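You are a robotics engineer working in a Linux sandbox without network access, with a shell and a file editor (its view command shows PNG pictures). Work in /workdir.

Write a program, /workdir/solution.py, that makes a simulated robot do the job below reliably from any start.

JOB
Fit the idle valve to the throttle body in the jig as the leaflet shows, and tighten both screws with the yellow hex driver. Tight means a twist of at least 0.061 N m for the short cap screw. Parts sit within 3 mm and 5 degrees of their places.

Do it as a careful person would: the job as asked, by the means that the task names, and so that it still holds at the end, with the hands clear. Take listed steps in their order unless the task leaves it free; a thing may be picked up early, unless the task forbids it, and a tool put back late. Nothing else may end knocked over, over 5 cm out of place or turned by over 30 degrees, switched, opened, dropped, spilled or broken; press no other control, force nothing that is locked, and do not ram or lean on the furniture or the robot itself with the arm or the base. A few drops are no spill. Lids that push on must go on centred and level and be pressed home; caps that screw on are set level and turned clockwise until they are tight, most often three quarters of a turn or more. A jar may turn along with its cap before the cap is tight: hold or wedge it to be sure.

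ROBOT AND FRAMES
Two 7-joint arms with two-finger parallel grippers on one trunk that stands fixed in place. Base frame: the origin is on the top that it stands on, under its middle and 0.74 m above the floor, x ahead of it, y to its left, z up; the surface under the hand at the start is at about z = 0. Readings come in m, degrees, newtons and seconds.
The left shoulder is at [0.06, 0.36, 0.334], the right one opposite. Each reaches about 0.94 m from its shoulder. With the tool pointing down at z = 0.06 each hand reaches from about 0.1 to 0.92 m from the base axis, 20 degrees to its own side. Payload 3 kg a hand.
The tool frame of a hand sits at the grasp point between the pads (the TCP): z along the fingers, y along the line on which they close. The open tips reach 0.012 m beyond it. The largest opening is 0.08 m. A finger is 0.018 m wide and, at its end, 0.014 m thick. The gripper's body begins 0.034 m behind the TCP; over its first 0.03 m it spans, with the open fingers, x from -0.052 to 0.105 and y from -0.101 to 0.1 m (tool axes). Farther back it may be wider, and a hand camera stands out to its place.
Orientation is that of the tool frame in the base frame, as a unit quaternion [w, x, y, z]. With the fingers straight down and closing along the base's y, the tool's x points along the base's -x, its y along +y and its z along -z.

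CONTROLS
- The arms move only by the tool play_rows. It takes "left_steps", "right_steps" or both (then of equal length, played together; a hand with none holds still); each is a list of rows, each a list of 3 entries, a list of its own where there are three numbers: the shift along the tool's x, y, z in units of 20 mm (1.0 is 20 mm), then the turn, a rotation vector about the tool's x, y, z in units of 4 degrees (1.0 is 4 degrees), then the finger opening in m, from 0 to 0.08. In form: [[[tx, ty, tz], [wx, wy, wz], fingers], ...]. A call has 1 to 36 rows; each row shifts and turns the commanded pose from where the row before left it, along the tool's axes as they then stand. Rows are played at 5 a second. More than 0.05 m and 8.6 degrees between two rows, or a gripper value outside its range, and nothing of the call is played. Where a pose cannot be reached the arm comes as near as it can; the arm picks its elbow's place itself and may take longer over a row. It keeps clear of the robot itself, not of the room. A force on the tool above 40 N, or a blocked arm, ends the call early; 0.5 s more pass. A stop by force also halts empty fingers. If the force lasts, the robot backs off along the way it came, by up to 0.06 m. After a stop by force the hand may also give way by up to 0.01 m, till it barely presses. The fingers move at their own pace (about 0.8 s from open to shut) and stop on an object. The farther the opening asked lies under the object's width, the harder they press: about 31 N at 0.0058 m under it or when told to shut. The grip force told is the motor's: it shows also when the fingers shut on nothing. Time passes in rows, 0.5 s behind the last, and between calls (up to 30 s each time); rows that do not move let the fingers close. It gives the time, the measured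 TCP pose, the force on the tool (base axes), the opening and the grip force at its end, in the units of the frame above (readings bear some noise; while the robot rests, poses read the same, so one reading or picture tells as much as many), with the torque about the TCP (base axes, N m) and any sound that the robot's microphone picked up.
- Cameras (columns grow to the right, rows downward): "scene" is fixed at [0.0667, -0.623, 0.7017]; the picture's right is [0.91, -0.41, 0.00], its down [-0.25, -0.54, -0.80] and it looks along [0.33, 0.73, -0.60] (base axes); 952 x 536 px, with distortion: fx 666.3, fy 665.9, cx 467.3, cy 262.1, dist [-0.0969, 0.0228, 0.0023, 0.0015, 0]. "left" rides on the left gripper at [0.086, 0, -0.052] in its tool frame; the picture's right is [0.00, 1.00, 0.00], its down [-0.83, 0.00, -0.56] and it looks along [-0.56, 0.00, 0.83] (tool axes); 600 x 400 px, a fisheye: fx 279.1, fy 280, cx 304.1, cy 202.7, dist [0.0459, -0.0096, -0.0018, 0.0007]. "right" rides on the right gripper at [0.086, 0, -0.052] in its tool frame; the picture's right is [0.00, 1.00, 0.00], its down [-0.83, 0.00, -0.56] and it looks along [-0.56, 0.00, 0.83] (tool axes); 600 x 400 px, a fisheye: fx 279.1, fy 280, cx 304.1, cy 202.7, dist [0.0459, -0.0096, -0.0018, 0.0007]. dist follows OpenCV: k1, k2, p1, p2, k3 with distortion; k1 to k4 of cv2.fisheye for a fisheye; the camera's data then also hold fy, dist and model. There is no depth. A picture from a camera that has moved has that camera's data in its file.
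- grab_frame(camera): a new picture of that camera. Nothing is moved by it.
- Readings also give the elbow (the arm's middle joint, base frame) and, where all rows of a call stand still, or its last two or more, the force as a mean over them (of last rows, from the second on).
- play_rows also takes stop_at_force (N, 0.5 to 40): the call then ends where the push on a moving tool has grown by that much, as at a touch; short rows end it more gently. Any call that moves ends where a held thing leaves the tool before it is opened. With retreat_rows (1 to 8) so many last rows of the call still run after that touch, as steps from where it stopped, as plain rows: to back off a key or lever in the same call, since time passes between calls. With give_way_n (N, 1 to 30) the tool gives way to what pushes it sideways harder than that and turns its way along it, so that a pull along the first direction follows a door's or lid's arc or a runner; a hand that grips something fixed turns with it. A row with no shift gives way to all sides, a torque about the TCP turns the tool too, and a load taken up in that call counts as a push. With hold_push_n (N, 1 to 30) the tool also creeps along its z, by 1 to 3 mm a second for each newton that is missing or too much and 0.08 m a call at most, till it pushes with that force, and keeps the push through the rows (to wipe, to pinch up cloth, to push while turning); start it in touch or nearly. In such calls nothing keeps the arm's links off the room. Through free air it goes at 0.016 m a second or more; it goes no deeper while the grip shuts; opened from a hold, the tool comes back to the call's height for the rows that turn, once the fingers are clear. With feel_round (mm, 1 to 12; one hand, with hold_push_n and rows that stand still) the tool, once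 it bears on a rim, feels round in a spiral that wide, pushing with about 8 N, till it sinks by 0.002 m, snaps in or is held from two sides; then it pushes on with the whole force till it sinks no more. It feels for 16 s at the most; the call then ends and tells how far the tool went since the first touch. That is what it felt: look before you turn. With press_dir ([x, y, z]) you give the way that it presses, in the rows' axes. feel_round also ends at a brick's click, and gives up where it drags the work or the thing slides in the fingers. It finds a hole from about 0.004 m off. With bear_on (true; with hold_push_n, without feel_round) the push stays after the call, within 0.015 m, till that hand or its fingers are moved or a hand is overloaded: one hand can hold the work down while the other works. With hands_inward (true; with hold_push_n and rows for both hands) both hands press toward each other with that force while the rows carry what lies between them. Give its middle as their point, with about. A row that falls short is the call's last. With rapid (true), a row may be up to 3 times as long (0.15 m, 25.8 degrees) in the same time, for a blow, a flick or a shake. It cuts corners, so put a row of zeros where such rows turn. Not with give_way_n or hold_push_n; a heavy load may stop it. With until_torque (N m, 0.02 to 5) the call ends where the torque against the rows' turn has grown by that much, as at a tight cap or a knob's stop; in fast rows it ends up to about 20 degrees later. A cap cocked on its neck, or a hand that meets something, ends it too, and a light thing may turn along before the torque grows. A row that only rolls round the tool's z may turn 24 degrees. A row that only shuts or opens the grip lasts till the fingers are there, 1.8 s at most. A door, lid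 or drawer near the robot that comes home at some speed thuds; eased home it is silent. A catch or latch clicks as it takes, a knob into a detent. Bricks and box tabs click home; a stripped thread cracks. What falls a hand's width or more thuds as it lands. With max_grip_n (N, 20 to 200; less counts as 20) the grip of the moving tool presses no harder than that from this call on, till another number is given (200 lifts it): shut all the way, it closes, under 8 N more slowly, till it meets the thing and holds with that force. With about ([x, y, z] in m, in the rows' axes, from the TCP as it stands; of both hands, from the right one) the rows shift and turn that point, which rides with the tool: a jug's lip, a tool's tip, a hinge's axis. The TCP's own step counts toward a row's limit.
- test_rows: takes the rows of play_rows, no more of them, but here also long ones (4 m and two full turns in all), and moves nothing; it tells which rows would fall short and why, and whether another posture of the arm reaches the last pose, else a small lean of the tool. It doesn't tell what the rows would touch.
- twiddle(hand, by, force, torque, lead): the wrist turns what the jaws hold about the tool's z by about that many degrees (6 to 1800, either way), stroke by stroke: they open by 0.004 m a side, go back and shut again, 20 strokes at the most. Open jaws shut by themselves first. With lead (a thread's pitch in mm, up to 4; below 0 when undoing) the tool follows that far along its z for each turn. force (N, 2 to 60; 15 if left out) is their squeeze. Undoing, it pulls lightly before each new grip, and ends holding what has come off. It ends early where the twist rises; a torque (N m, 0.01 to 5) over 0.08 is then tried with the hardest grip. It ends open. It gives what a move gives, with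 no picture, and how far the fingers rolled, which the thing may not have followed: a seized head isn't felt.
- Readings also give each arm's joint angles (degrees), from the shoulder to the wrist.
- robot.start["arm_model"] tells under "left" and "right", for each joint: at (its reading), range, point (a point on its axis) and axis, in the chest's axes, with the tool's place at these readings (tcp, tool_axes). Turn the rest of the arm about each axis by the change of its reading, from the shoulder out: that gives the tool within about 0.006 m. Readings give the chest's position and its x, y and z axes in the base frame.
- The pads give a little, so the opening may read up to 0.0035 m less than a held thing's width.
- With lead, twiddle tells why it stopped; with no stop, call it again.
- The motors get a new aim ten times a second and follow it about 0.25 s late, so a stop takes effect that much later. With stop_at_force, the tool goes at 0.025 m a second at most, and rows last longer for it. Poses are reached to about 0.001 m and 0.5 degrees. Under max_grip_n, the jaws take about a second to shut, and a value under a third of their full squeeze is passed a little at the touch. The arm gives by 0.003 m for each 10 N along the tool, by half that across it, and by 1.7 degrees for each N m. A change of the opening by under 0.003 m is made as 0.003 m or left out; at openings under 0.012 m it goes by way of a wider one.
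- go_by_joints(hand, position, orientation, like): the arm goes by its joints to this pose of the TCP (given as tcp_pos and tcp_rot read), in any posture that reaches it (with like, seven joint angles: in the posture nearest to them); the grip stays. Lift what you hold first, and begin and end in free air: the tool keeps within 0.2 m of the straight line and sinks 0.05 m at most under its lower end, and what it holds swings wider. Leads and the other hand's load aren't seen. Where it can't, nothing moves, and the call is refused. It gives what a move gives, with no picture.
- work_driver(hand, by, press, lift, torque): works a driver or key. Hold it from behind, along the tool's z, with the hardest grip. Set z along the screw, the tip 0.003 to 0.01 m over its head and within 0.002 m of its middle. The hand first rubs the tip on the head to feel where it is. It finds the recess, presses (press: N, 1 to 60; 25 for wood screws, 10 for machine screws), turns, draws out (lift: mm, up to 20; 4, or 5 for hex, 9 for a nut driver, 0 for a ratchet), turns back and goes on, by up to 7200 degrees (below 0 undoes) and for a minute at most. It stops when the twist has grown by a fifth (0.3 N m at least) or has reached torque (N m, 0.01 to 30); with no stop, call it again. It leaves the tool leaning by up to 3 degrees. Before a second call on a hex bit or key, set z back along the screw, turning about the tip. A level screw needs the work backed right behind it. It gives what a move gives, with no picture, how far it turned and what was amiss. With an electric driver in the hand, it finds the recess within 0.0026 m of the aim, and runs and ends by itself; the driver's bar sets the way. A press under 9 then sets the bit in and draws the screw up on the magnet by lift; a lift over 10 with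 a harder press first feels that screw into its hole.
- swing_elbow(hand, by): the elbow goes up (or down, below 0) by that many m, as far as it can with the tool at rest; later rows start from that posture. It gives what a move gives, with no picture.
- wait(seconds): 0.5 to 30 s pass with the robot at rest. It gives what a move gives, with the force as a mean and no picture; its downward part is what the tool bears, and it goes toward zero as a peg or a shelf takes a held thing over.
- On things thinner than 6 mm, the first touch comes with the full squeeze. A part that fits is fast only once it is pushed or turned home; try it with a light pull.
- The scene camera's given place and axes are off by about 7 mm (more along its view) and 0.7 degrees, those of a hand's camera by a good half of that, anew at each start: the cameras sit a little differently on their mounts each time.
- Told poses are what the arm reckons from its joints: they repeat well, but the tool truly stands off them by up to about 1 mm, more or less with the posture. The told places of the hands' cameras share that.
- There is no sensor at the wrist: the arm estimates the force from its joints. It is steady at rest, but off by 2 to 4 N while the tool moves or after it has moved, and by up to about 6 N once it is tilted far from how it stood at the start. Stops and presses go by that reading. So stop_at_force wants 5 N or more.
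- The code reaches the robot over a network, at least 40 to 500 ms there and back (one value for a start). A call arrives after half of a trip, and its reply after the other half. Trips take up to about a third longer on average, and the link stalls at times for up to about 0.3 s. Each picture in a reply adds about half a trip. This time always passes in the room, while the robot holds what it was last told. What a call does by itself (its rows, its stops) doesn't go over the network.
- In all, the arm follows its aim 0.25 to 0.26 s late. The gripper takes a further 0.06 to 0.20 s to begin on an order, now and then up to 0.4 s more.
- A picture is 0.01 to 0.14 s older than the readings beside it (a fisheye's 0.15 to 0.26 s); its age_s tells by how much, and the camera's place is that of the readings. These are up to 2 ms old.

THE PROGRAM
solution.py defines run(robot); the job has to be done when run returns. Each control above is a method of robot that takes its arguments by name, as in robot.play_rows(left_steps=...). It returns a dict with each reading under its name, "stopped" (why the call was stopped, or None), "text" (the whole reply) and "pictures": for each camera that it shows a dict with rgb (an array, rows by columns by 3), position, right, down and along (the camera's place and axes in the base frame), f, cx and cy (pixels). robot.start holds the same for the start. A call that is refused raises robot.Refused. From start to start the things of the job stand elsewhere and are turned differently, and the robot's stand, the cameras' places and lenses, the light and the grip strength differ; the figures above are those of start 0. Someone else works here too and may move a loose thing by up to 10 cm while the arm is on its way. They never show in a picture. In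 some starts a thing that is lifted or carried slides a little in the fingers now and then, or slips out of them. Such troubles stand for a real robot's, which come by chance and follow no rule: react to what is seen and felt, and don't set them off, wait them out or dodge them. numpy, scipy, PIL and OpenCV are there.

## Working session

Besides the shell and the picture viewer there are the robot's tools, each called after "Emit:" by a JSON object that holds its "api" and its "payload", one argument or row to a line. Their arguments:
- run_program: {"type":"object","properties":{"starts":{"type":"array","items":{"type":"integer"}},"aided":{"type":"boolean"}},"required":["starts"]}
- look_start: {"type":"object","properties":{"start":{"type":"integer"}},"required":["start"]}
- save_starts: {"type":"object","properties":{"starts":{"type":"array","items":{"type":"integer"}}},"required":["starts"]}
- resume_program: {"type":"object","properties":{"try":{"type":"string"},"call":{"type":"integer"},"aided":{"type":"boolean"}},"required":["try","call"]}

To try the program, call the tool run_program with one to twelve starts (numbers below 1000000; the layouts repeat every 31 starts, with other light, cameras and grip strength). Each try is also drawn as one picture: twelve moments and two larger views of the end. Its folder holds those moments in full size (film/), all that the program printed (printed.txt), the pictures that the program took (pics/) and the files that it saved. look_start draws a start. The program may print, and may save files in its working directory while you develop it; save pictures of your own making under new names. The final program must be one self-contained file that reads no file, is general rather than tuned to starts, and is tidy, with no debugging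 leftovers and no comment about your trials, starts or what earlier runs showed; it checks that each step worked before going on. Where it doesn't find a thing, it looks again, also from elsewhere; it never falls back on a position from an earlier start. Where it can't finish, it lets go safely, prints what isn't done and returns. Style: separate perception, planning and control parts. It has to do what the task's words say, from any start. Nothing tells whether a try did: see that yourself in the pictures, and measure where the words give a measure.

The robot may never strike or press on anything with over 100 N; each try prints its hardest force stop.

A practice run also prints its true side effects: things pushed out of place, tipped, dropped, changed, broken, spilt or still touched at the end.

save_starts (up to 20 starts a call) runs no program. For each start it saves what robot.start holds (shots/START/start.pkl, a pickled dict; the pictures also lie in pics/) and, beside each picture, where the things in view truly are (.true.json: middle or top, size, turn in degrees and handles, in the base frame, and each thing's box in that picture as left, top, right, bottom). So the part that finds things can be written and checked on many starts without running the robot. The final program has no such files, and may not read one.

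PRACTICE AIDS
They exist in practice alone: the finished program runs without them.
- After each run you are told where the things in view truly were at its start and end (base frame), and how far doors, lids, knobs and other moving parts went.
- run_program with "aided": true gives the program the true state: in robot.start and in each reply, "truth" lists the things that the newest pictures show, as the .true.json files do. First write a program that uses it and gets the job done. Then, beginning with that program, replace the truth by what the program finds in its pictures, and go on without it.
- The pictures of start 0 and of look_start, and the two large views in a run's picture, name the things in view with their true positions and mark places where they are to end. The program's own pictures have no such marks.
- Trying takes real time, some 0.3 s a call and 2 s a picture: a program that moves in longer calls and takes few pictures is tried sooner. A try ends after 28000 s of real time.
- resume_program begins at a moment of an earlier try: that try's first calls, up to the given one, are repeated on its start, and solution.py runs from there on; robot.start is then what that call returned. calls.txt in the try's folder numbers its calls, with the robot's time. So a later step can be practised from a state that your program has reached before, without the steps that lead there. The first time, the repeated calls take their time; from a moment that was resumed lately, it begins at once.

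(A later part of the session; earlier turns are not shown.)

```bash
cd /workdir && cat src/e_control.py
```

```text
# ======================================================================================
# Control
# ======================================================================================

class Setback(Exception):
    """A step did not go as planned. It may be tried again."""


class Refusal(Setback):
    """A move could not be made, and the arm is where it was."""


class Bump(Setback):
    """A move was stopped on its way."""


class Impasse(Exception):
    """A step cannot be done, and trying it again will not help."""


class Link:
    """The line to the robot. It keeps the newest readings."""

    def __init__(self, robot):
        self.robot, self.readings = robot, robot.start

    def call(self, control, **arguments):
        try:
            self.readings = getattr(self.robot, control)(**arguments)
        except self.robot.Refused as refusal:
            raise Refusal(f"{control} was refused: {refusal}") from refusal
        return self.readings["stopped"] or ""

    def picture(self, camera):
        return self.robot.grab_frame(camera=camera)["pictures"][camera]


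class Arm:
    """Moves one arm. Small steps vanish in the readings' noise, so it keeps the commanded pose itself."""

    ROWS_PER_CALL = 36

    def __init__(self, link, side):
        self.link, self.side = link, side
        self.aim = self.pose
        self.opening = min(self.gap, WIDE_OPEN)
        self.load = None

    def _reading(self, name):
        return np.array(self.link.readings[f"{self.side}_{name}"])

    @property
    def pose(self):
        return frame(Rotation.from_quat(np.roll(self._reading("tcp_rot"), -1)).as_matrix(), self._reading("tcp_pos"))

    @property
    def gap(self):
        return float(self._reading("finger_gap"))

    @property
    def twisting(self):
        """The torque that resists a clockwise turn about the tool's z."""
        return -self._reading("wrist_torque") @ self.pose[:3, 2]

    @property
    def hand(self):
        return Hand(self.side, np.radians(self._reading("joint angles")), self.gap, self.load)

    @property
    def held(self):
        return self.load.at(self.pose @ self.load.pose)

    def holding(self, pose):
        """The tool's pose at which the held part is at pose."""
        return pose @ inverse(self.load.pose)

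    def _judge(self, stopped):
        """Raise for the stops that were not asked for."""
        if "left the tool" in stopped:
            self.aim, self.load = self.pose, None
            raise Setback("it slipped out of the fingers")
        if stopped and "asked" not in stopped:
            self.aim = self.pose
            raise Bump(stopped)

    def _go(self, pose, posture):
        stopped = self.link.call("go_by_joints", hand=self.side, position=pose[:3, 3].tolist(),
                                 orientation=np.roll(Rotation.from_matrix(pose[:3, :3]).as_quat(), 1).tolist(),
                                 like=np.degrees(posture).tolist())
        self.aim = pose
        self._judge(stopped)

    def hop(self, pose, posture):
        """Go to a pose by a straight joint move. If something is in the way, go back."""
        start = self.pose, self.hand.posture
        try:
            self._go(pose, posture)
        except Bump as bump:
            self._go(*start)
            raise Refusal(str(bump)) from bump

    def _row(self, goal):
        """The row that takes the aim to goal, rounded as the robot rounds it."""
        change = difference(self.aim, goal)
        move, spin = np.round(change[:3], 4), np.round(np.degrees(change[3:]), 2)
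        self.aim = self.aim @ twist(np.r_[move, np.radians(spin)])
        return [(move / 0.02).tolist(), (spin / 4).tolist(), self.opening]

    def _rows(self, goal, pace):
        start = self.aim
        change = difference(start, goal)
        count = int(max(np.linalg.norm(change[:3]) / pace, np.degrees(np.linalg.norm(change[3:])) / 6)) + 1
        return [self._row(start @ twist(change * k / count)) for k in range(1, count + 1)]

    def _pause(self, rows):
        return [[[0, 0, 0], [0, 0, 0], self.opening]] * rows

    def _play(self, rows, **options):
        for first in range(0, len(rows), self.ROWS_PER_CALL):
            steps = {f"{self.side}_steps": rows[first:first + self.ROWS_PER_CALL]}
            stopped = self.link.call("play_rows", **steps, **options)
            self._judge(stopped)
            if stopped:
                return True
        return False

    def _check_arrival(self):
        if apart(self.pose, self.aim) > 6 * MM:
            self.aim = self.pose
            raise Setback(f"the {self.side} hand fell short of its aim")

    def move(self, *poses, pace=0.015):
        """Go through the poses in straight lines, by so many metres a row, and come to rest."""
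        self._play([row for pose in poses for row in self._rows(pose, pace) + self._pause(1)])
        self._check_arrival()

    def feel(self, goal, force=6, pace=MM):
        """Go slowly toward goal till something is met. Gives the distance that was left."""
        start = self.aim
        way = unit(goal[:3, 3] - start[:3, 3] - 1e-9 * Z)
        if self._play(self._rows(goal, pace) + self._pause(1), stop_at_force=force):
            self.aim = shift(way * (way @ (self.pose[:3, 3] - start[:3, 3]))) @ start
        return way @ (goal[:3, 3] - self.pose[:3, 3])

    def grip(self, opening):
        self.opening = float(opening)
        self._play(self._pause(1))

    def rise_to(self, height):
        if height > self.aim[2, 3]:
            self.move(raised(self.aim, height - self.aim[2, 3]))

    def roll(self, degrees, **options):
        """Turn the tool clockwise about its z, through the held part's lower end. Tells whether a torque ended it."""
        count, point = int(abs(degrees) / 20) + 1, self.load.pose[:3, 3].round(4)
        step = round(degrees / count, 2)
        self.aim = self.aim @ shift(point) @ turn(Z, step * count) @ shift(-point)
        stopped = self._play([[[0, 0, 0], [0, 0, step / 4], self.opening]] * count, about=point.tolist(), **options)
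        if options:
            self.aim = self.pose if stopped else raised(self.aim, self.pose[2, 3] - self.aim[2, 3])
        return stopped


class Scene:
    """What is known to be where."""

    def __init__(self):
        self.fixtures = []      # the jig and the holders
        self.others = []        # the leaflet and the driver in its stand
        self.loose = []         # parts as they were last seen lying about, the surest first
        self.fitted = []
        self.unknown = [UNSEEN]

    @property
    def bench(self):
        return self.fixtures[0].pose

    @property
    def solid(self):
        return self.fixtures + self.others + self.fitted + self.loose

    def forget(self, part):
        """Strike out what was thought to be at a part's place."""
        for things in (self.others, self.loose, self.fitted):
            things[:] = [thing for thing in things
                         if thing.name != part.name or np.linalg.norm(thing.middle - part.middle) > 0.012]


class Crew:
    """Both arms, led round all that is known. One works while the other is parked or looks on."""

    def __init__(self, link, scene):
        self.link, self.scene, self.planner = link, scene, Planner(link.readings)
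        self.arms = {side: Arm(link, side) for side in SIDES}
        self.trunk = [MAST] + [chain.pedestal for chain in self.planner.chains.values()]
        self.rests = {}
        for side, way in zip(SIDES, (1, -1)):
            poses = np.array([[aligned(-Z, (0.3, 0.52 * way, 0.38), heading(yaw))] for yaw in (150, 180, 210)])
            self.rests[side] = self.planner.choose(self.arms[side].hand, poses, np.zeros(3), self.trunk + [UNSEEN])

    def other(self, side):
        return self.arms[SIDES[side == "left"]]

    def parked(self, side):
        return apart(self.arms[side].pose, self.rests[side].poses[0]) < 0.01

    def obstacles(self, side, alone=False):
        """All that an arm has to keep clear of, now or once the other one is parked."""
        other = self.other(side).hand
        if alone:
            other = replace(other, posture=self.rests[other.side].posture)
        room = [TABLE, self.planner.chains[other.side].precinct] + [GANTRY.at(jig.pose) for jig in self.scene.fixtures[:1]]
        return room + self.trunk + self.scene.solid + self.scene.unknown + self.planner.bulk(other)

    def nearest(self, point):
        """The arms, the one that is better placed for that point first."""
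        return sorted(self.arms.values(), key=lambda arm: 0.12 * self.parked(arm.side)
                      + np.linalg.norm(point - self.planner.chains[arm.side].points[1]))

    def travel(self, choice):
        """Take an arm to the first of the chosen poses. If the robot refuses a way, another is tried."""
        arm, chain = self.arms[choice.side], self.planner.chains[choice.side]
        for attempt in range(4):
            route = self.planner.route(arm.hand, choice.posture, self.obstacles(arm.side), detour=attempt > 0)
            if route is None:
                break
            with contextlib.suppress(Refusal):
                for posture in self.planner.hops(arm.side, arm.hand.posture, route)[:-1]:
                    arm.hop(chain.tools(posture)[0], posture)
                arm.hop(choice.poses[0], choice.posture)
                return
        chain.distrust(choice.posture)
        raise Setback(f"there is no free way for the {arm.side} arm")

    def park(self, side):
        if not self.parked(side):
            self.travel(self.rests[side])

    def park_both(self):
        for side in ("right", "left", "right"):
            with contextlib.suppress(Setback):
                self.park(side)

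    def go_alone(self, choice):
        self.park(self.other(choice.side).side)
        self.travel(choice)
```

```bash
cd /workdir && sed -n 1,330p src/f_job.py
```

```text
# ======================================================================================
# The job: finding the parts
# ======================================================================================

def around(point, radius):
    """A point and four more round it: what a picture of something there has to show."""
    return point + np.array([0 * X, X, -X, Y, -Y]) * radius


def bearing(point, toward):
    return np.degrees(np.arctan2(*(toward - point)[1::-1]))


class Scout:
    """Takes the hands' cameras to where they see things, and enters in the scene what they show."""

    COUNTS = ((PLATE, 1), (MOTOR, 1), (SLIDE, 1), (SCREW, 2))
    CONVINCING = {"slide": 0.33, "motor": 0.25, "plate": 0.3, "screw": 0.19, "driver": 0.25}
    SEATED = 0.27

    def __init__(self, crew):
        self.crew, self.scene, self.planner = crew, crew.scene, crew.planner
        self.mounts = {side: np.eye(4) for side in SIDES}
        self.gains = {}
        self.surveys = 0
        self.mirages = []       # leads that a close look did not bear out
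        self.backdrop = None    # what the watching camera saw before the held part came into its view

    def snap(self, arm):
        screens = [fingers(round(arm.gap, 3)).at(arm.pose), *self.crew.trunk,
                   *self.planner.bulk(replace(self.crew.other(arm.side).hand, load=None))]
        picture = self.crew.link.picture(arm.side)
        if arm.side not in self.gains:
            self.gains[arm.side] = white_balance(picture["rgb"])
        return View(picture, arm.side, self.mounts[arm.side], self.gains[arm.side], screens)

    def look(self, points, distance, slant, bearings=(), arms=None):
        """A list with one view of the points, or with none if no arm gets a sight of them."""
        target, choices = points.mean(0), []
        screens = [thing for thing in self.scene.solid if thing.name == "jig" or thing.distance(points, 1).min() > MM]
        for arm in arms or self.crew.nearest(target):
            if all(choice.cost > 5 for choice in choices):
                choices += filter(None, [self.planner.viewpoint(
                    arm.hand, points, *eyes_round(target, distance, slant, bearings),
                    self.crew.obstacles(arm.side, alone=True), screens + self.crew.trunk)])
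        for choice in sorted(choices, key=lambda choice: choice.cost):
            with contextlib.suppress(Setback):
                self.crew.go_alone(choice)
                return [self.snap(self.crew.arms[choice.side])]
        return []

    def look_twice(self, points, distance=0.14, slant=35):
        views = self.look(points, distance, slant) or self.look(points, distance, slant)
        if not views:
            raise Setback("no camera gets a sight of it")
        first = bearing(points.mean(0), views[0].eye)
        return views + self.look(points, distance, slant, (first - 95, first + 95))

    def _overview(self):
        """Views of the whole table from above, each time from other places."""
        views, stray = [], 0.04 * min(self.surveys, 1) * heading(130 * self.surveys)
        self.surveys += 1
        for arm, ys in zip(self.crew.arms.values(), ((0.25, 0.12, 0.0), (-0.42, -0.3, -0.18))):
            for y, rolls in zip(ys, ((0, 180), (90, -90), (0, 180))):
                eye = np.array([0.27, y, 0.41]) + stray
                poses = np.array([looking(eye, eye * [1, 1, 0] + 0.03 * X, roll) for roll in rolls])
                things = self.crew.obstacles(arm.side, alone=True)
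                costs = np.where(self.planner.hand_room(poses, arm.gap, things, fine=False) > 5 * MM, 0, np.inf)
                choice = self.planner.choose(arm.hand, poses[:, None], costs, things)
                if choice:
                    self.crew.go_alone(choice)
                    views.append(self.snap(arm))
        return views

    def _round_the_jig(self):
        top = around(apply(self.scene.bench, 0.107 * Z), 0.022)
        return [view for arm, way in zip(self.crew.arms.values(), (1, -1))
                for distance, slant, toward in ((0.14, 25, 180), (0.14, 40, 90), (0.22, 45, -120), (0.14, 30, 0))
                for view in self.look(top, distance, slant, [toward * way], [arm])]

    def _low_sweep(self, everywhere):
        """Closer views of the jig's base, or of the whole table too."""
        spots = [(apply(self.scene.bench, 0.075 * heading(way) + 0.02 * Z), [way]) for way in range(0, 360, 90)]
        if everywhere:
            spots += [(spot, []) for spot in grid((0.17, 0.42), self.scene.bench[1, 3] + np.arange(-0.5, 0.6, 0.2), [0.005])
                      if min(thing.distance(spot[None], 1)[0] for thing in self.scene.solid) > 0]
        return [view for spot, ways in spots for view in self.look(around(spot, 0.01), 0.2, 20, ways)]

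    def _calibrate(self, views, spans):
        for side, change in calibrate(views, self.scene.fixtures, self.scene.others, spans).items():
            self.mounts[side] = self.mounts[side] @ change

    def find_fixtures(self):
        """Find the jig, the holders and the leaflet, and learn how the cameras sit on their mounts."""
        scene = self.scene
        scene.fixtures, scene.others, scene.unknown = [], [], [UNSEEN]
        self.mounts, self.gains = {side: np.eye(4) for side in SIDES}, {}
        views = self._overview()
        (score, bench), (other_score, leaflet) = (match_footprint(views, [JIG, HOLDERS], [0]),
                                                  match_footprint(views, [LEAFLET], range(-44, 45, 2)))
        if score < 0.5 or other_score < 0.3:
            raise Setback("the jig or the leaflet was not seen")
        leaflet = LEAFLET.at(leaflet)
        scene.fixtures, scene.others = [JIG.at(bench), HOLDERS.at(bench)], [leaflet]
        self._calibrate(views, (10, 8, 6, 4, 3))
        scene.others.append(DRIVER.at(scene.bench @ STAND))
        scene.unknown = [UNSEEN_PARTS]
        views += self._round_the_jig()
        self._calibrate(views, (16, 14, 12, 10, 8, 6, 5, 4, 3))
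        for side in SIDES:
            if agreement([view for view in views if view.side == side], scene.fixtures[0], scene.others) < 0.4:
                raise Setback(f"the {side} camera's pictures do not fit the jig")
        adjust(views, [leaflet], scene.fixtures, [Slack([leaflet], (20, 20, 0), (0, 0, 4))], (8, 5, 3, 2))
        scene.others = [leaflet, DRIVER.at(scene.bench @ STAND)]
        self._take_stock(views)
        scene.unknown = []

    def _leads(self, model, count, views):
        """What looks most like a part of this kind, each with its merit, the likeliest first."""
        scene, leads = self.scene, []
        spots, strengths = suspects(model, views, scene.fixtures, scene.solid, scene.bench[:2, 3], TABLE_REACH)
        mirages = np.array([thing.middle for thing in self.mirages if thing.name == model.name]).reshape(-1, 3)
        trusts = 0.4 ** (np.linalg.norm((spots[:, None] - mirages)[..., :2], axis=2) < 0.014).sum(1)
        for k in np.argsort(-strengths * trusts)[:4 * count + 3]:
            score, part = examine(model, spots[k], views, scene.fixtures, scene.solid)
            leads.append(((score + 0.15 * strengths[k]) * trusts[k], score * trusts[k], part))
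        kept = []
        for _, score, part in sorted(leads, key=lambda lead: -lead[0]):
            if all(np.linalg.norm(part.middle - thing.middle) > 8 * MM for thing in scene.loose + [lead for _, lead in kept]):
                kept.append((score, part))
        return kept

    def _take_stock(self, views):
        """Enter as loose what looks most like the parts that are not yet in their seats. Gives all leads."""
        scene, leads = self.scene, []
        scene.loose = []
        for view in views:
            view.mark_steel(scene.fixtures + scene.others)
        for model, count in ((DRIVER, 1), *self.COUNTS):
            count -= sum(thing.name == model.name for thing in scene.others + scene.fitted)
            if count > 0:
                found = self._leads(model, count, views)
                scene.loose += [part for score, part in found[:count] if score > 0.4 * self.CONVINCING[model.name]]
                leads += [part for _, part in found]
        return leads

    def find(self, model):
        """A part of this kind that lies about, as seen from close by."""
        leads = list(self.scene.loose)
        for search in range(6):
            if search:
                print(f"Looking for the {model.name} again.")
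                leads = self._take_stock(self._overview() + self._low_sweep(everywhere=search > 2))
            for lead in [thing for thing in leads if thing.name == model.name][:3]:
                part = self._inspect(model, lead)
                if part:
                    return part
                self.mirages.append(lead)
        raise Impasse(f"the {model.name} was not found")

    def _look_closely(self, part, target, slant):
        """Two views of a place at which there may be a part, which the hands keep clear of meanwhile."""
        self.scene.forget(part)
        self.scene.loose.append(part)
        try:
            return self.look_twice(around(target, 3 * MM), 0.2 if part.name == "driver" else 0.14, slant)
        finally:
            self.scene.forget(part)

    def _inspect(self, model, lead):
        scene = self.scene
        try:
            views = self._look_closely(lead, lead.middle, 35)
        except Setback:
            return None
        screens = [thing for thing in scene.solid if thing.name != model.name or thing in scene.fitted]
        for view in views:
            view.mark_steel(scene.fixtures + scene.others)
        score, part = identify(model, lead.middle, views, scene.fixtures, screens)
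        if score < self.CONVINCING[model.name]:
            return None
        scene.forget(part)
        scene.loose.insert(0, part)
        if model is SLIDE:
            part.pose = self._hole_up(part, views, screens)
        return part

    def _hole_up(self, slide, views, screens):
        """The slide's pose with its z toward the end that has the hole."""
        toward = bearing(0 * Z, slide.pose[:3, 2])
        for way in (toward, toward + 180, toward + 90):
            if abs(hole_seen(slide, views, screens)) < 0.12:
                slant = 60 if abs(slide.pose[2, 2]) < 0.5 else 15
                views = views + self.look(around(slide.middle, 4 * MM), 0.14, slant, [way])
        vote = hole_seen(slide, views, screens)
        if not vote:
            raise Setback("neither end of the slide was seen")
        return slide.pose if vote > 0 else slide.pose @ shift(SLIDE.bounds[1][2] * Z) @ turn(X, 180)

    def last_look(self, arm, part):
        """How far a part lies from where it was thought to be, seen by the hand that is about to take it."""
        views, screens = [self.snap(arm)], [thing for thing in self.scene.solid if thing is not part]
        views[0].mark_steel(self.scene.fixtures)
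        if views[0].sees(part.shell(3 * MM), screens).mean() < 0.5:
            return 0 * Z
        steps = np.arange(-3, 3.1, 0.5) * MM
        seen = best_match([part], views, screens, grid(steps, steps, [0]))[0]
        adjust(views, [seen], screens, [Slack([seen], 1.5, 1)], (3, 2))
        if likeness(seen, views, screens)[0] < 0.6 * self.CONVINCING[part.name]:
            self.scene.forget(part)
            raise Setback(f"the {part.name} is no longer there")
        return (seen.middle - part.middle) * [1, 1, 0]

    def at_seat(self, model, seat):
        """The part as it is in its seat or stuck just over it, or None."""
        scene, part = self.scene, model.at(seat.pose)
        if model is SLIDE:
            views = self.look_twice(around(seat.axis(seat.mouth + MM), 4 * MM), slant=15)
            register(views, scene.fixtures, scene.fitted, scene.others)
            return part if slide_in_bore(part, views) else None
        views = self._look_closely(part, seat.axis(seat.mouth + 8 * MM), 45)
        part, score = find_seated(part, seat.mouth - seat.pose[2, 3], views, scene.fixtures, scene.fitted, scene.others)
        return part if score > self.SEATED else None

    def post_watcher(self, arm, target, poses):
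        """Bring the other camera to where it sees the target across the line of sight of the arm's own."""
        watcher, there = self.crew.other(arm.side), arm.holding(shift(target) @ frame(arm.held.pose[:3, :3]))
        eyes, costs = eyes_round(target, 0.14, 66)
        sights = unit(eyes - target)
        costs += 4 * (sights @ unit(apply(there, CAMERA[:3, 3]) - target)) ** 2 + 1.5 * (1 - np.abs(sights @ there[:3, 1]))
        choice = self.planner.viewpoint(watcher.hand, around(target, 4 * MM), eyes, costs,
                                        self.crew.obstacles(watcher.side) + self.planner.sweep(arm.hand, poses),
                                        self.scene.solid + self.planner.sweep(arm.hand, [there]))
        self.backdrop = None
        if choice:
            with contextlib.suppress(Setback):
                self.crew.travel(choice)
                self.crew.link.call("wait", seconds=0.5)
                self.backdrop = self.snap(watcher)

    def gauge(self, arm, doubt=1.2):
        """Measure the held part against the fixtures, and enter how it sits in the hand."""
        scene = self.scene
        views = [self.snap(arm)]
        if self.backdrop:
            views.append(self.snap(self.crew.other(arm.side)))
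            views[1].subtract(self.backdrop)
        held, score = find_held(arm.held, arm.pose, views, scene.fixtures, scene.fitted, scene.others, doubt)
        if score > 0.2:
            arm.load = held.at(inverse(arm.pose) @ held.pose)


# ======================================================================================
# The job: fitting the parts
# ======================================================================================

ATTEMPTS = 10
HOVER = 0.012           # how far over its seat's mouth a held part is measured


def ring(radius, count=6, first=0):
    """Level shifts round a circle."""
    return [radius * MM * heading(first + 360 * k / count) for k in range(count)]


class Fitter:
    """Takes parts from where they lie to their seats."""

    def __init__(self, crew, scout):
        self.crew, self.scout, self.scene, self.planner = crew, scout, crew.scene, crew.planner
        self.picked = None      # the tool's pose at the last pick
        self.stand = None       # the driver's seat

    def install(self, model, seats, tried=None):
        """Get a part of this kind into one of the seats. It may already be in the one that was tried."""
        for _ in range(ATTEMPTS):
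            try:
                part = tried and self.scout.at_seat(model, tried)
                if part and tried.holds(part):
                    return tried.home(part)
                if part:
                    print(f"The {model.name} is not home in its seat.")
                    self.scene.loose.insert(0, part)
                tried, part = None, part or self.scout.find(model)
                plan = self.plan(part, NECKS[model.name], seats) or self._plan_to_free(part)
                arm = self.pick(part, plan)
                seat, way = self.choose_seat(arm, plan.seats)
                tried = seat if seat.guided else None
                self.place(arm, seat, way)
            except Setback as setback:
                print(f"Setback with the {model.name}: {setback}")
                self.recover()
        raise Impasse(f"the {model.name} could not be put in its seat")

    def _obstacles(self, arm, part):
        return [thing for thing in self.crew.obstacles(arm.side, alone=True) if thing is not part]

    def plan(self, part, necks, seats):
        line = apply(part.pose, np.outer(np.linspace(0, part.bounds[1][2], 5), Z))
        floors = set(floor_under(line, self.scene.fixtures))
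        plans = [self.planner.transfer(arm.hand, part, necks, floors, seats, self._obstacles(arm, part))
                 for arm in self.crew.arms.values()]
        return min(filter(None, plans), key=lambda plan: plan.cost, default=None)

    def _plan_to_free(self, part):
        """A plan that lays a part on the open table, because it cannot be fitted from the way it lies."""
        arms = self.crew.nearest(part.middle)
        things = self._obstacles(arms[0], part)
        if part.pose[2, 2] < -0.9:
            lying = part.at(part.pose @ turn(Y, 90))
            plan = self.plan(part, NECKS[part.name], spare_seats(lying, arms[0].side, things, range(0, 360, 180)))
        else:
            picks = self.planner.rough_picks(part, floor_under(part.middle[None], self.scene.fixtures)[0], things)
            plans = [self.planner.rescue(arm.hand, part, picks, self._obstacles(arm, part)) for arm in arms]
            plan = min(filter(None, plans), key=lambda plan: plan.cost, default=None)
        if not plan:
            self.scene.forget(part)
            raise Setback("no hand gets at it")
        print(f"Moving the {part.name} to the open table first.")
        return plan

    def pick(self, part, plan):
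        arm, (above, end) = self.crew.arms[plan.pick.side], plan.pick.poses
        arm.grip(plan.opening)
        self.crew.go_alone(plan.pick)
        try:
            arm.feel(raised(end, 0.035), force=10, pace=5 * MM)
            end = shift(0.7 * self.scout.last_look(arm, part)) @ end
            arm.move(raised(end, 0.03))
            arm.feel(raised(end, 0.012), force=8, pace=4 * MM)
```

```bash
cd /workdir && sed -n 331,660p src/f_job.py; cat w/devtail.py
```

```text
            if arm.feel(end, force=8, pace=2 * MM) > 1.8 * MM:
                raise Setback("the fingers met something on their way down")
            arm.grip(0)
            if not plan.widths[0] < arm.gap < plan.widths[1]:
                gap = arm.gap
                arm.grip(plan.opening)
                raise Setback(f"the fingers closed to {gap / MM:.1f} mm")
            self.picked, arm.load = end, part.at(plan.grip)
            self.scene.forget(part)
            arm.move(raised(end, 0.02), pace=5 * MM)
        except Setback:
            self.planner.chains[arm.side].distrust(plan.pick.posture)
            raise
        finally:
            arm.rise_to(above[2, 3])
        if arm.gap < plan.widths[0] - MM:
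            raise Setback("it has shifted in the fingers")
        return arm

    def choose_seat(self, arm, seats):
        placing = self.planner.placing(arm.hand, arm.load.pose, arm.gap + MM, seats, self._obstacles(arm, None))
        if not placing:
            raise Setback("the hand does not get to the seat")
        return placing

    def place(self, arm, seat, way):
        self.crew.go_alone(way)
        try:
            if seat.guided:
                self.scout.post_watcher(arm, seat.axis(seat.mouth + HOVER), way.poses)
                self._insert(arm, seat)
            else:
                arm.feel(raised(way.poses[1], 0.015), pace=5 * MM)
                arm.feel(way.poses[1])
                self.scene.loose.insert(0, arm.held)
            arm.load = None
            arm.grip(min(max(arm.gap + MM + RELEASE, 0.014), WIDE_OPEN))
            arm.move(raised(arm.aim, 0.015), pace=4 * MM)
        finally:
            arm.rise_to(way.poses[0][2, 3])

    def _insert(self, arm, seat):
        """Line the held part up by sight and lower it by touch; where it catches, lift it and try just beside."""
        def holding_at(point):
            return arm.holding(frame(seat.pose[:3, :3], point))

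        hover = seat.mouth + HOVER
        for doubt, nudges in ((1.2, ring(0, 2)), (1.0, ring(0, 1) + ring(1.1)), (1.0, ring(0, 1) + ring(2.2, 10))):
            arm.feel(holding_at(seat.axis(hover)), force=8, pace=4 * MM)
            self.scout.gauge(arm, doubt)
            release = seat.release(arm.load.pose)[2, 3]
            if self.planner.hand_room([holding_at(seat.axis(release + MM))], arm.gap, self.scene.solid)[0] < 0:
                raise Setback("it has shifted too far in the fingers")
            arm.move(holding_at(seat.axis(arm.held.pose[2, 3])), pace=2 * MM)
            caught, pressing = seat.mouth + MM, 2 * MM if release < seat.pose[2, 3] + 0.1 * MM else 0
            for nudge in nudges:
                arm.feel(holding_at(seat.axis(caught) + 2 * MM * Z + nudge), force=8, pace=3 * MM)
                arm.feel(raised(arm.aim, release - pressing - arm.held.pose[2, 3]))
                caught = arm.held.pose[2, 3]
                if caught < release + 1.8 * MM:
                    return
                arm.move(raised(arm.aim, 2 * MM))
            arm.rise_to(arm.aim[2, 3] + hover - arm.held.pose[2, 3])
        raise Setback("it did not go in")

    def _way_back(self, arm):
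        """Where a held thing can be put down: the driver in its stand, a part on the table as it was taken."""
        taken = arm.load.at(self.picked @ arm.load.pose)
        if taken.name != "driver":
            return spare_seats(taken, arm.side, self._obstacles(arm, None))
        if taken.pose[2, 2] < 0.9:
            return [self.stand]
        return [replace(self.stand, pose=aligned(Z, self.stand.pose[:3, 3], taken.pose[:3, 0]), spins=range(1))]

    def recover(self):
        """Put down what is held, and take both hands out of the way."""
        for arm, _ in itertools.product(self.crew.arms.values(), range(3)):
            if arm.load:
                try:
                    self.crew.park(self.crew.other(arm.side).side)
                    self.place(arm, *self.choose_seat(arm, self._way_back(arm)))
                except Setback as setback:
                    print(f"Setback in putting it down: {setback}")
        self.crew.park_both()
        if any(arm.load for arm in self.crew.arms.values()):
            raise Impasse("what is held could not be put down")


# ======================================================================================
# The job: tightening the screws
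# ======================================================================================

class Tightener:
    """Turns a screw with the held driver, stroke by stroke, until it is tight.

    The tool points straight down. Its yaw counts clockwise from where the wrist is wound right back.
    """

    STROKE = 240            # degrees: four flats of the hexagon, so that the key fits again after it
    PLAY = 4                # degrees between the key and the recess
    RECESS = 3 * MM
    STOP_TORQUE, PROOF_TORQUE = 0.3, 0.18

    def __init__(self, fitter, arm, screw):
        self.fitter, self.scout, self.arm, self.screw = fitter, fitter.scout, arm, screw
        self.head = self.seat_on(screw).pose[:3, 3]     # the middle of its top
        self.bias = 0 * X       # by how much the arm's reckoning is off at this place
        self.wound = None       # the tool's axes at no yaw
        self.nudge, self.yaw = 0 * X, 0     # with which the key last went in

    @staticmethod
    def seat_on(screw):
        top = apply(screw.pose, SCREW.bounds[1][2] * Z)
        return Seat(shift(top), top[2])

    @property
    def depth(self):
        """How far the key's tip is below the top of the head."""
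        return self.head[2] - self.arm.held.pose[2, 3]

    def _over_head(self, height, yaw, nudge=0 * X):
        place = self.head + height * Z + nudge - self.bias
        return frame(self.wound, place) @ turn(Z, yaw) @ shift(-self.arm.load.pose[:3, 3])

    def _lifted(self, height):
        """The aim, raised so that the key's tip is at least that far over the head."""
        tip = (self.arm.aim @ self.arm.load.pose)[2, 3]
        return raised(self.arm.aim, max(0, self.head[2] + height - tip))

    def _offset_load(self, vector):
        self.arm.load = self.arm.load.at(inverse(self.arm.pose) @ shift(vector) @ self.arm.held.pose)

    def _gauge(self, doubt=1.2):
        self._offset_load(self.bias)
        self.scout.gauge(self.arm, doubt)
        self._offset_load(-self.bias)
        if angle(self.arm.load.pose[:3, 2], -Z) > 3.5:
            raise Setback("the driver has swung in the fingers")

    def _line_up(self):
        """Wind the wrist back, and measure the key's tip at two opposite yaws."""
        arm, chain = self.arm, self.fitter.planner.chains[self.arm.side]
        clockwise = np.sign(chain.axes[6] @ chain.tool[:3, 2])
        slack = np.degrees(np.abs(arm.hand.posture[6] - (chain.low if clockwise > 0 else chain.high)[6]))
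        self.wound = (aligned(-Z, 0 * Z, arm.aim[:3, 0]) @ turn(Z, -slack))[:3, :3]
        arm.roll(180 - slack)
        turns = [self._over_head(height, yaw) for height in (0.045, -0.01) for yaw in range(0, 360, 45)]
        self.scout.post_watcher(arm, self.head + HOVER * Z, turns)
        arm.feel(self._over_head(HOVER, 180), force=8, pace=4 * MM)
        self._gauge()
        tip = arm.load.pose[:3, 3]
        arm.roll(-180)
        self._gauge()
        self.bias = arm.pose[:3, :3] @ (arm.load.pose[:3, 3] - tip) / 2 * [1, 1, 0]
        self._offset_load(-self.bias)

    def _feel_head(self):
        """Find the head's height by a touch on its rim."""
        outward = 2.6 * MM * unit((self.head - self.fitter.scene.bench[:3, 3]) * [1, 1, 0])
        self.arm.move(self._lifted(4 * MM), self._over_head(4 * MM, self.yaw, outward), pace=3 * MM)
        if self.arm.feel(raised(self.arm.aim, -11 * MM), force=5) < MM:
            raise Setback("the key did not meet the head")
        self.head[2] -= self.depth

    def _enter(self):
        """Dab the key on the head, a little turned or shifted each time, until it sinks into the recess."""
        for count, nudge in enumerate([self.nudge] + ring(0, 1) + ring(0.9) + ring(0, 1) + ring(1.8, 10)):
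            if count in (1, 8):
                self.arm.move(self._lifted(HOVER), pace=4 * MM)
                self._gauge(doubt=1.0)
                self._feel_head()
            for turned in (0, 0, 10, -10, 20, -20, 30)[count > 0:]:
                yaw = (self.yaw + turned + 5 * (count % 2)) % 60
                above = self._over_head(3 * MM, yaw, nudge)
                self.arm.move(self._lifted(3 * MM), above, raised(above, -5.3 * MM), pace=2 * MM)
                if self.depth > 1.2 * MM:
                    self.nudge, self.yaw = 0.7 * nudge, yaw
                    return
        raise Setback("the key found no recess")

    def _proves_tight(self, idle):
        """Turn on by a few degrees, and tell whether the screw stands the torque."""
        for _ in range(6):
            self.arm.roll(3)
            if self.arm.twisting - idle >= self.PROOF_TORQUE:
                self.arm.roll(-4)
                return True
        return False

    def _stroke(self):
        """Turn the screw by one stroke, and wind back. Tells whether it has come tight instead."""
        arm = self.arm
        idle = arm.twisting
        stopped = arm.roll(self.STROKE + self.PLAY, hold_push_n=5, until_torque=self.STOP_TORQUE)
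        if self.depth > self.RECESS + 2.5 * MM:
            raise Setback("the key went down beside the head")
        self.head[2] -= self.depth - self.RECESS * (self.depth > 0.6 * self.RECESS)
        if stopped and self._proves_tight(idle):
            return True
        across, along = arm.aim[:3, 0] @ self.wound[:, 1::-1]
        yaw = (np.degrees(np.arctan2(across, along)) + 10) % 360 - 10
        self.yaw = (yaw - self.PLAY) % 60
        arm.move(self._lifted(4 * MM) @ turn(Z, -3), pace=3 * MM)
        arm.roll(self.yaw - yaw + 3)
        return False

    def tighten(self):
        _, way = self.fitter.choose_seat(self.arm, [self.seat_on(self.screw)])
        self.fitter.crew.go_alone(way)
        try:
            self._line_up()
            self._feel_head()
            for _ in range(24):
                self._enter()
                if self._stroke():
                    break
            else:
                raise Setback("the screw turns without coming tight")
            if self.head[2] > PLATE_TOP + 7 * MM:
                raise Setback("the screw has stuck with its head above the plate")
        finally:
            self.screw.pose = raised(self.screw.pose, self.head[2] - self.seat_on(self.screw).mouth)
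            self.arm.rise_to(way.poses[0][2, 3])


# ======================================================================================
# The job: its steps
# ======================================================================================

class Job:
    STEPS = ["finding the jig", "fitting the slide", "fitting the motor", "fitting the plate", "putting in the screws",
             "tightening the screws", "putting the driver back"]

    def __init__(self, robot):
        self.scene = Scene()
        self.crew = Crew(Link(robot), self.scene)
        self.scout = Scout(self.crew)
        self.fitter = Fitter(self.crew, self.scout)

    def _seat(self, height, mouth, **more):
        return Seat(raised(self.scene.bench, height * MM), mouth * MM, **more)

    def find_jig(self):
        for _ in range(4):
            try:
                self.crew.park_both()
                self.scout.find_fixtures()
                self.fitter.stand = Seat(self.scene.bench @ STAND, STAND_TOP, spins=range(0, 360, 60))
                return
            except Setback as setback:
                print(f"Setback with the jig: {setback}")
        raise Impasse("the jig was not found")

    def fit_slide(self):
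        slide = self.fitter.install(SLIDE, [self._seat(70, BOSS_TOP, brim=BOSS_TOP * MM)])
        self.scene.fitted.append(slide)

    def fit_motor(self):
        self.scene.fitted.append(self.fitter.install(MOTOR, [self._seat(BOSS_TOP - 14.2, BOSS_TOP)]))

    def fit_plate(self):
        seat = self._seat(POST_TOP, BOSS_TOP + 45.6, spins=range(90, 360, 180))
        self.scene.fitted.append(self.fitter.install(PLATE, [seat]))

    def put_in_screws(self):
        seats = [Seat(self.scene.bench @ shift(np.array([0, y, 97.5]) * MM), PLATE_TOP, PLATE_TOP, entry=self.scene.fitted[-1])
                 for y in (-POST_Y, POST_Y)]
        while seats:
            screw = self.fitter.install(SCREW, seats)
            self.scene.fitted.append(screw)
            seats = [seat for seat in seats if not seat.holds(screw)]

    def _stow_driver(self):
        """The driver as it is seen in its stand. If it is elsewhere, it is put there."""
        driver = self.fitter.install(DRIVER, [self.fitter.stand], tried=self.fitter.stand)
        self.scene.others.append(driver)
        return driver

    def _take_driver(self, screw):
        driver = self._stow_driver()
        plan = self.fitter.plan(driver, [WORKING_GRIP], [Tightener.seat_on(screw)])
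        if not plan:
            raise Setback("no hand gets at the driver")
        return self.fitter.pick(driver, plan)

    def tighten_screws(self):
        screws = [part for part in self.scene.fitted if part.name == "screw"]
        for _ in range(ATTEMPTS):
            try:
                arm = next((arm for arm in self.crew.arms.values() if arm.load), None) or self._take_driver(screws[0])
                while screws:
                    Tightener(self.fitter, arm, screws[0]).tighten()
                    screws.pop(0)
                return
            except Setback as setback:
                print(f"Setback with the driver: {setback}")
                self.fitter.recover()
        raise Impasse("a screw could not be tightened")

    def put_driver_back(self):
        self.fitter.recover()
        self._stow_driver()

    def run(self):
        actions = [self.find_jig, self.fit_slide, self.fit_motor, self.fit_plate, self.put_in_screws,
                   self.tighten_screws, self.put_driver_back]
        for count, action in enumerate(actions):
            try:
                action()
            except Impasse as impasse:
                print(f"Giving up: {impasse}. Not done: {', '.join(self.STEPS[count:])}.")
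                break
            print(f"Done: {self.STEPS[count]}.")
        self.crew.park_both()


def run(robot):
    Job(robot).run()


# ---- development logging (not part of the final program) ----
import time as _time, pickle as _pickle, builtins as _b, traceback as _tb
_LOG=open('log.txt','w'); _S=dict(n=0,pic=0,link=None,job=None,views=[])
def L(*a):
    t=_S['link'].readings['t'] if _S['link'] else 0
    _LOG.write('[c%d t%.0f r%.0f] '%(_S['n'],t,_time.time()-_T0)+' '.join(str(x) for x in a)+'\n'); _LOG.flush()
_T0=_time.time()
def print(*a):
    if not str(a[0]).startswith('Done'): _b.print(*[str(x)[:110] for x in a])
    L('PRINT',*a); _S['setbacks']=_S.get('setbacks',0)+str(a[0]).startswith(('Setback','Looking'))
    if str(a[0]).startswith('Done'): _checkpoint()
def _checkpoint():
    j=_S['job']; _S['done']=_S.get('done',0)+1
    _S.setdefault('checkpoints',[]).append(dict(n=_S['n'],done=_S['done'],mounts={k:v.tolist() for k,v in j.scout.mounts.items()},scene={k:[(t.name,t.pose.tolist()) for t in getattr(j.scene,k)] for k in ('fixtures','others','loose','fitted')}))
np.set_printoptions(precision=2,suppress=True,linewidth=220)
def _p6(T): return np.r_[T[:3,3]*1000,np.degrees(Rotation.from_matrix(T[:3,:3]).as_rotvec())].round(2)
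def _rel(T):
    f=_S['job'].scene.fixtures; T=inverse(f[0].pose)@T if f else T
    return '%s ax%s x%.0f'%((T[:3,3]*1000).round(2),np.degrees(T[:3,2]).round(1),np.degrees(np.arctan2(T[1,0],T[0,0])))
def _wrap(owner,name,after):
    old=owner[name] if isinstance(owner,dict) else getattr(owner,name)
    def new(*a,**k):
        t0=_time.time(); r=old(*a,**k)
        try: after(r,_time.time()-t0,*a,**k)
        except Exception: L('LOGERR',_tb.format_exc()[-400:])
        return r
    if isinstance(owner,dict): owner[name]=new
    else: setattr(owner,name,new)
def _call(r,dt,self,control,**k):
    _S['n']+=1; _S['link']=self
    if r and 'asked' not in r: L('STOP',control,r[:300])
    _S['late']=_time.time()-_T0>_S.get('cap',2600) or _S.get('setbacks',0)>_S.get('most',10)
_wrap(Link,'call',_call)
_oldcall=Link.call
def _capped(self,*a,**k):
    if _S.get('late'): raise SystemError('dev cap')
    return _oldcall(self,*a,**k)
Link.call=_capped
def _sinit(self,*a): Exception.__init__(self,*a); L('  raised',str(a[0])[:200])
Setback.__init__=_sinit
_oldhop=Arm.hop
def _hop(self,pose,posture):
    try: _oldhop(self,pose,posture)
    except Refusal: L('REFUSED',self.side,np.degrees(self.hand.posture).round(1).tolist(),np.degrees(posture).round(1).tolist(),'other',np.degrees(_S['job'].crew.other(self.side).hand.posture).round().tolist(),(self.pose[:3,3]*1000).round(),(pose[:3,3]*1000).round()); raise
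Arm.hop=_hop
def _pic(r,dt,self,camera): _S['n']+=1; _S['pic']+=1; _S['last']=r
_wrap(Link,'picture',_pic)
def _snap(v,dt,self,arm):
    v.n=_S['n']; p=dict(_S['last']); p.pop('rgb')
    _S['views'].append(dict(p,n=v.n,side=arm.side,tool=arm.pose,gap=arm.gap,mount=self.mounts[arm.side],gains=self.gains[arm.side],other=self.crew.other(arm.side).hand.posture,ogap=self.crew.other(arm.side).gap))
_wrap(Scout,'snap',_snap)
def _tile(v,things,ctr,rad,size=300):
    u=v.project(ctr); r=rad/np.linalg.norm(v.eye-ctr)*279; k=size/2/r
    im=cv2.warpAffine(v.image,np.array([[-1/k,0,u[0]+r],[0,-1/k,u[1]+r]]),(size,size),flags=cv2.INTER_CUBIC|cv2.WARP_INVERSE_MAP)
    im=np.ascontiguousarray(np.clip(255*(im.clip(0)/215.)**.75,0,255).astype(np.uint8))
    for j,t in enumerate(things):
        for q in (u+r-v.outline(t,[o for o in things if o is not t])[1])*k:
            if np.abs(q).max()<5000: cv2.circle(im,(int(round(q[0])),int(round(q[1]))),1,(255,0,0) if j==0 else (0,255,0),-1)
    cv2.putText(im,'%d%s'%(getattr(v,'n',0),v.side[0]),(3,14),0,.5,(255,255,0)); return im
def _save(tag,views,things,ctr,rad):
    cv2.imwrite('d%04d_%s.jpg'%(_S['n'],tag),np.hstack([_tile(v,things,ctr,rad) for v in views[:3]])[:,:,::-1],[1,88])
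def _dump(tag,**k):
    def enc(x):
        if isinstance(x,View): return ('view',x.n,x.pose)
        if isinstance(x,Thing): return ('thing',x.name,x.pose)
        if isinstance(x,(list,tuple)): return [enc(y) for y in x]
        return x
    _S.setdefault('dumps',[]).append(dict({a:enc(b) for a,b in k.items()},tag=tag,n=_S['n']))
def _held(r,dt,held,tool,views,fixtures,fitted,screens,doubt):
    L('held',held.name,'like %.2f'%r[1],'views',len(views),'at',_rel(r[0].pose),'change',_p6(inverse(held.pose)@r[0].pose),'%.1fs'%dt)
    _save('held_'+held.name,views,[r[0]]+fixtures+fitted,apply(r[0].pose,.006*Z),.04 if held.name!='screw' else .025); _dump('held',backdrop=_S['job'].scout.backdrop,held=held,found=r[0],tool=tool,views=views,things=fixtures+fitted+screens)
_wrap(globals(),'find_held',_held)
def _seated(r,dt,part,rise,views,fixtures,fitted,screens):
    L('seated',part.name,'like %.2f'%r[1],'at',_rel(r[0].pose),'%.1fs'%dt)
    _save('seat_'+part.name,views,[r[0]]+fixtures+fitted,r[0].middle,.04 if part.name!='driver' else .09); _dump('seated',part=part,found=r[0],views=views,things=fixtures+fitted+screens)
_wrap(globals(),'find_seated',_seated)
def _bore(r,dt,slide,views):
    ring=apply(slide.pose,np.column_stack([circle(5.8,corners=24),np.full(24,.0238)]))
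    L('in bore',r,[round(float(sample(v.tones['brass'],v.project(ring)).mean()),2) for v in views],'hole %.2f'%hole_seen(slide,views,[])); _save('bore',views,[slide],slide.middle+.012*Z,.03)
_wrap(globals(),'slide_in_bore',_bore)
def _exam(r,dt,model,spot,views,fixtures,screens,askew=False):
    L('   examine',model.name,'askew'*askew,'%.2f'%r[0],((r[1].middle-fixtures[0].pose[:3,3])*1000).round(),'tilt %.0f'%angle(r[1].pose[:3,2],Z),len(views)); _S['ev']=views; _S['es']=screens
_wrap(globals(),'examine',_exam)
def _insp(r,dt,self,model,guess):
    if 'ev' not in _S: return
    L('inspect',model.name,r and _rel(r.pose),'%.0fs'%dt); _save('insp_'+model.name,_S['ev'],[r or guess],(r or guess).middle,.025+.5*model.bounds[1][2]*(model is not SCREW)); _dump('inspect',guess=guess,found=r,views=_S['ev'],things=_S['es'])
_wrap(Scout,'_inspect',_insp)
_wrap(Scout,'last_look',lambda r,dt,self,arm,part:L('last look',r*1000,'like %.2f'%_S.get('like',0)))
_wrap(globals(),'likeness',lambda r,dt,*a,**k:_S.update(like=float(np.max(r))))
_wrap(globals(),'agreement',lambda r,dt,*a:L('agreement %.2f'%r))
_wrap(globals(),'match_footprint',lambda r,dt,*a:L('footprint %.2f'%r[0],_p6(r[1])))
_wrap(globals(),'hole_seen',lambda r,dt,*a:L('   hole %.2f'%r))
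_wrap(Scout,'find_fixtures',lambda r,dt,self:L('bench',_p6(self.scene.bench),'mounts',[_p6(m) for m in self.mounts.values()],'leaflet',_p6(self.scene.others[0].pose),'%.0fs'%dt))
_wrap(Scout,'_take_stock',lambda r,dt,self,views:(L('stock',[(t.name,(t.middle*1000).round().tolist()) for t in self.scene.loose],'%.0fs'%dt),_dump('stock',views=views,things=self.scene.solid)))
def _plan(r,dt,self,part,*a):
    L('plan',part.name,r and (r.pick.side,'cost %.1f'%r.cost,'open %.0f'%(r.opening*1000),'grip',_p6(r.grip)[:3],'lean %.0f'%np.degrees(np.arctan2(-r.grip[0,2],-r.grip[2,2])),'tilt %.0f'%angle(r.pick.poses[1][:3,2],-Z),'pickcost %.1f'%r.pick.cost),'%.0fs'%dt)
_wrap(Fitter,'plan',_plan); _wrap(Fitter,'_plan_to_free',_plan)
_wrap(Fitter,'choose_seat',lambda r,dt,*a:L('seat',_rel(r[0].pose),'cost %.1f'%r[1].cost,'%.0fs'%dt))
_wrap(Crew,'travel',lambda r,dt,self,c:L('   travel',c.side,(c.poses[0][:3,3]*1000).round(),'cost %.1f'%c.cost,np.degrees(self.arms[c.side].hand.posture).round(),'off %.0f'%np.abs(np.degrees(self.arms[c.side].hand.posture-c.posture)).max(),'%.1fs'%dt))
def _where(a): return ('held '+_rel(a.held.pose) if a.load else 'tcp '+_rel(a.pose))+' err'+str((a.pose[:3,3]-a.aim[:3,3])*1000)+' F'+str(a._reading('contact_force'))+' gap %.1f'%(a.gap*1000)
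_wrap(Arm,'feel',lambda r,dt,self,*a,**k:L('  feel left %.1f'%(r*1000),'STOPPED' if self.link.readings['stopped'] else '',_where(self)))
_wrap(Arm,'grip',lambda r,dt,self,o:L('  grip %.1f -> %.1f'%(o*1000,self.gap*1000),self._reading('grip_force')))
_wrap(Arm,'roll',lambda r,dt,self,d,**k:L('  roll %.0f'%d,r,_where(self),'tw %.2f'%self.twisting,'J7 %.0f'%self._reading('joint angles')[6]))
_wrap(Arm,'move',lambda r,dt,self,*p,**k:L('  move',_where(self)) if self.load else None)
_wrap(Tightener,'_enter',lambda r,dt,self:L('entered yaw %.0f'%self.yaw,'nudge',self.nudge*1000,'top %.1f'%(self.head[2]*1000),'depth %.1f'%(self.depth*1000),'%.0fs'%dt))
_wrap(Tightener,'_line_up',lambda r,dt,self:L('lined up bias',self.bias*1000,'load',_p6(self.arm.load.pose)[:3],'screw',_rel(self.screw.pose)))
_wrap(Tightener,'_feel_head',lambda r,dt,self:L('felt head %.1f'%(self.head[2]*1000)))
_wrap(Tightener,'_proves_tight',lambda r,dt,self,idle:L('proof',r,'idle %.2f'%idle,'head %.1f'%(self.head[2]*1000)))
def run(robot):
    job=_S['job']=Job(robot)
    try: _S.get('main',Job.run)(job)
    except SystemError: _b.print('DEV CAP')
    finally:
        L('END',_tb.format_exc()[-1500:]); _b.print('steps',_S.get('done'),'calls',_S['n'],'pics',_S['pic'],'t %.0f real %.0f'%(job.crew.link.readings['t'],_time.time()-_T0))
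        _pickle.dump(dict(views=_S['views'],dumps=_S.get('dumps',[]),checkpoints=_S.get('checkpoints'),start={k:v for k,v in robot.start.items() if k!='pictures'}),open('dev.pkl','wb'))
```

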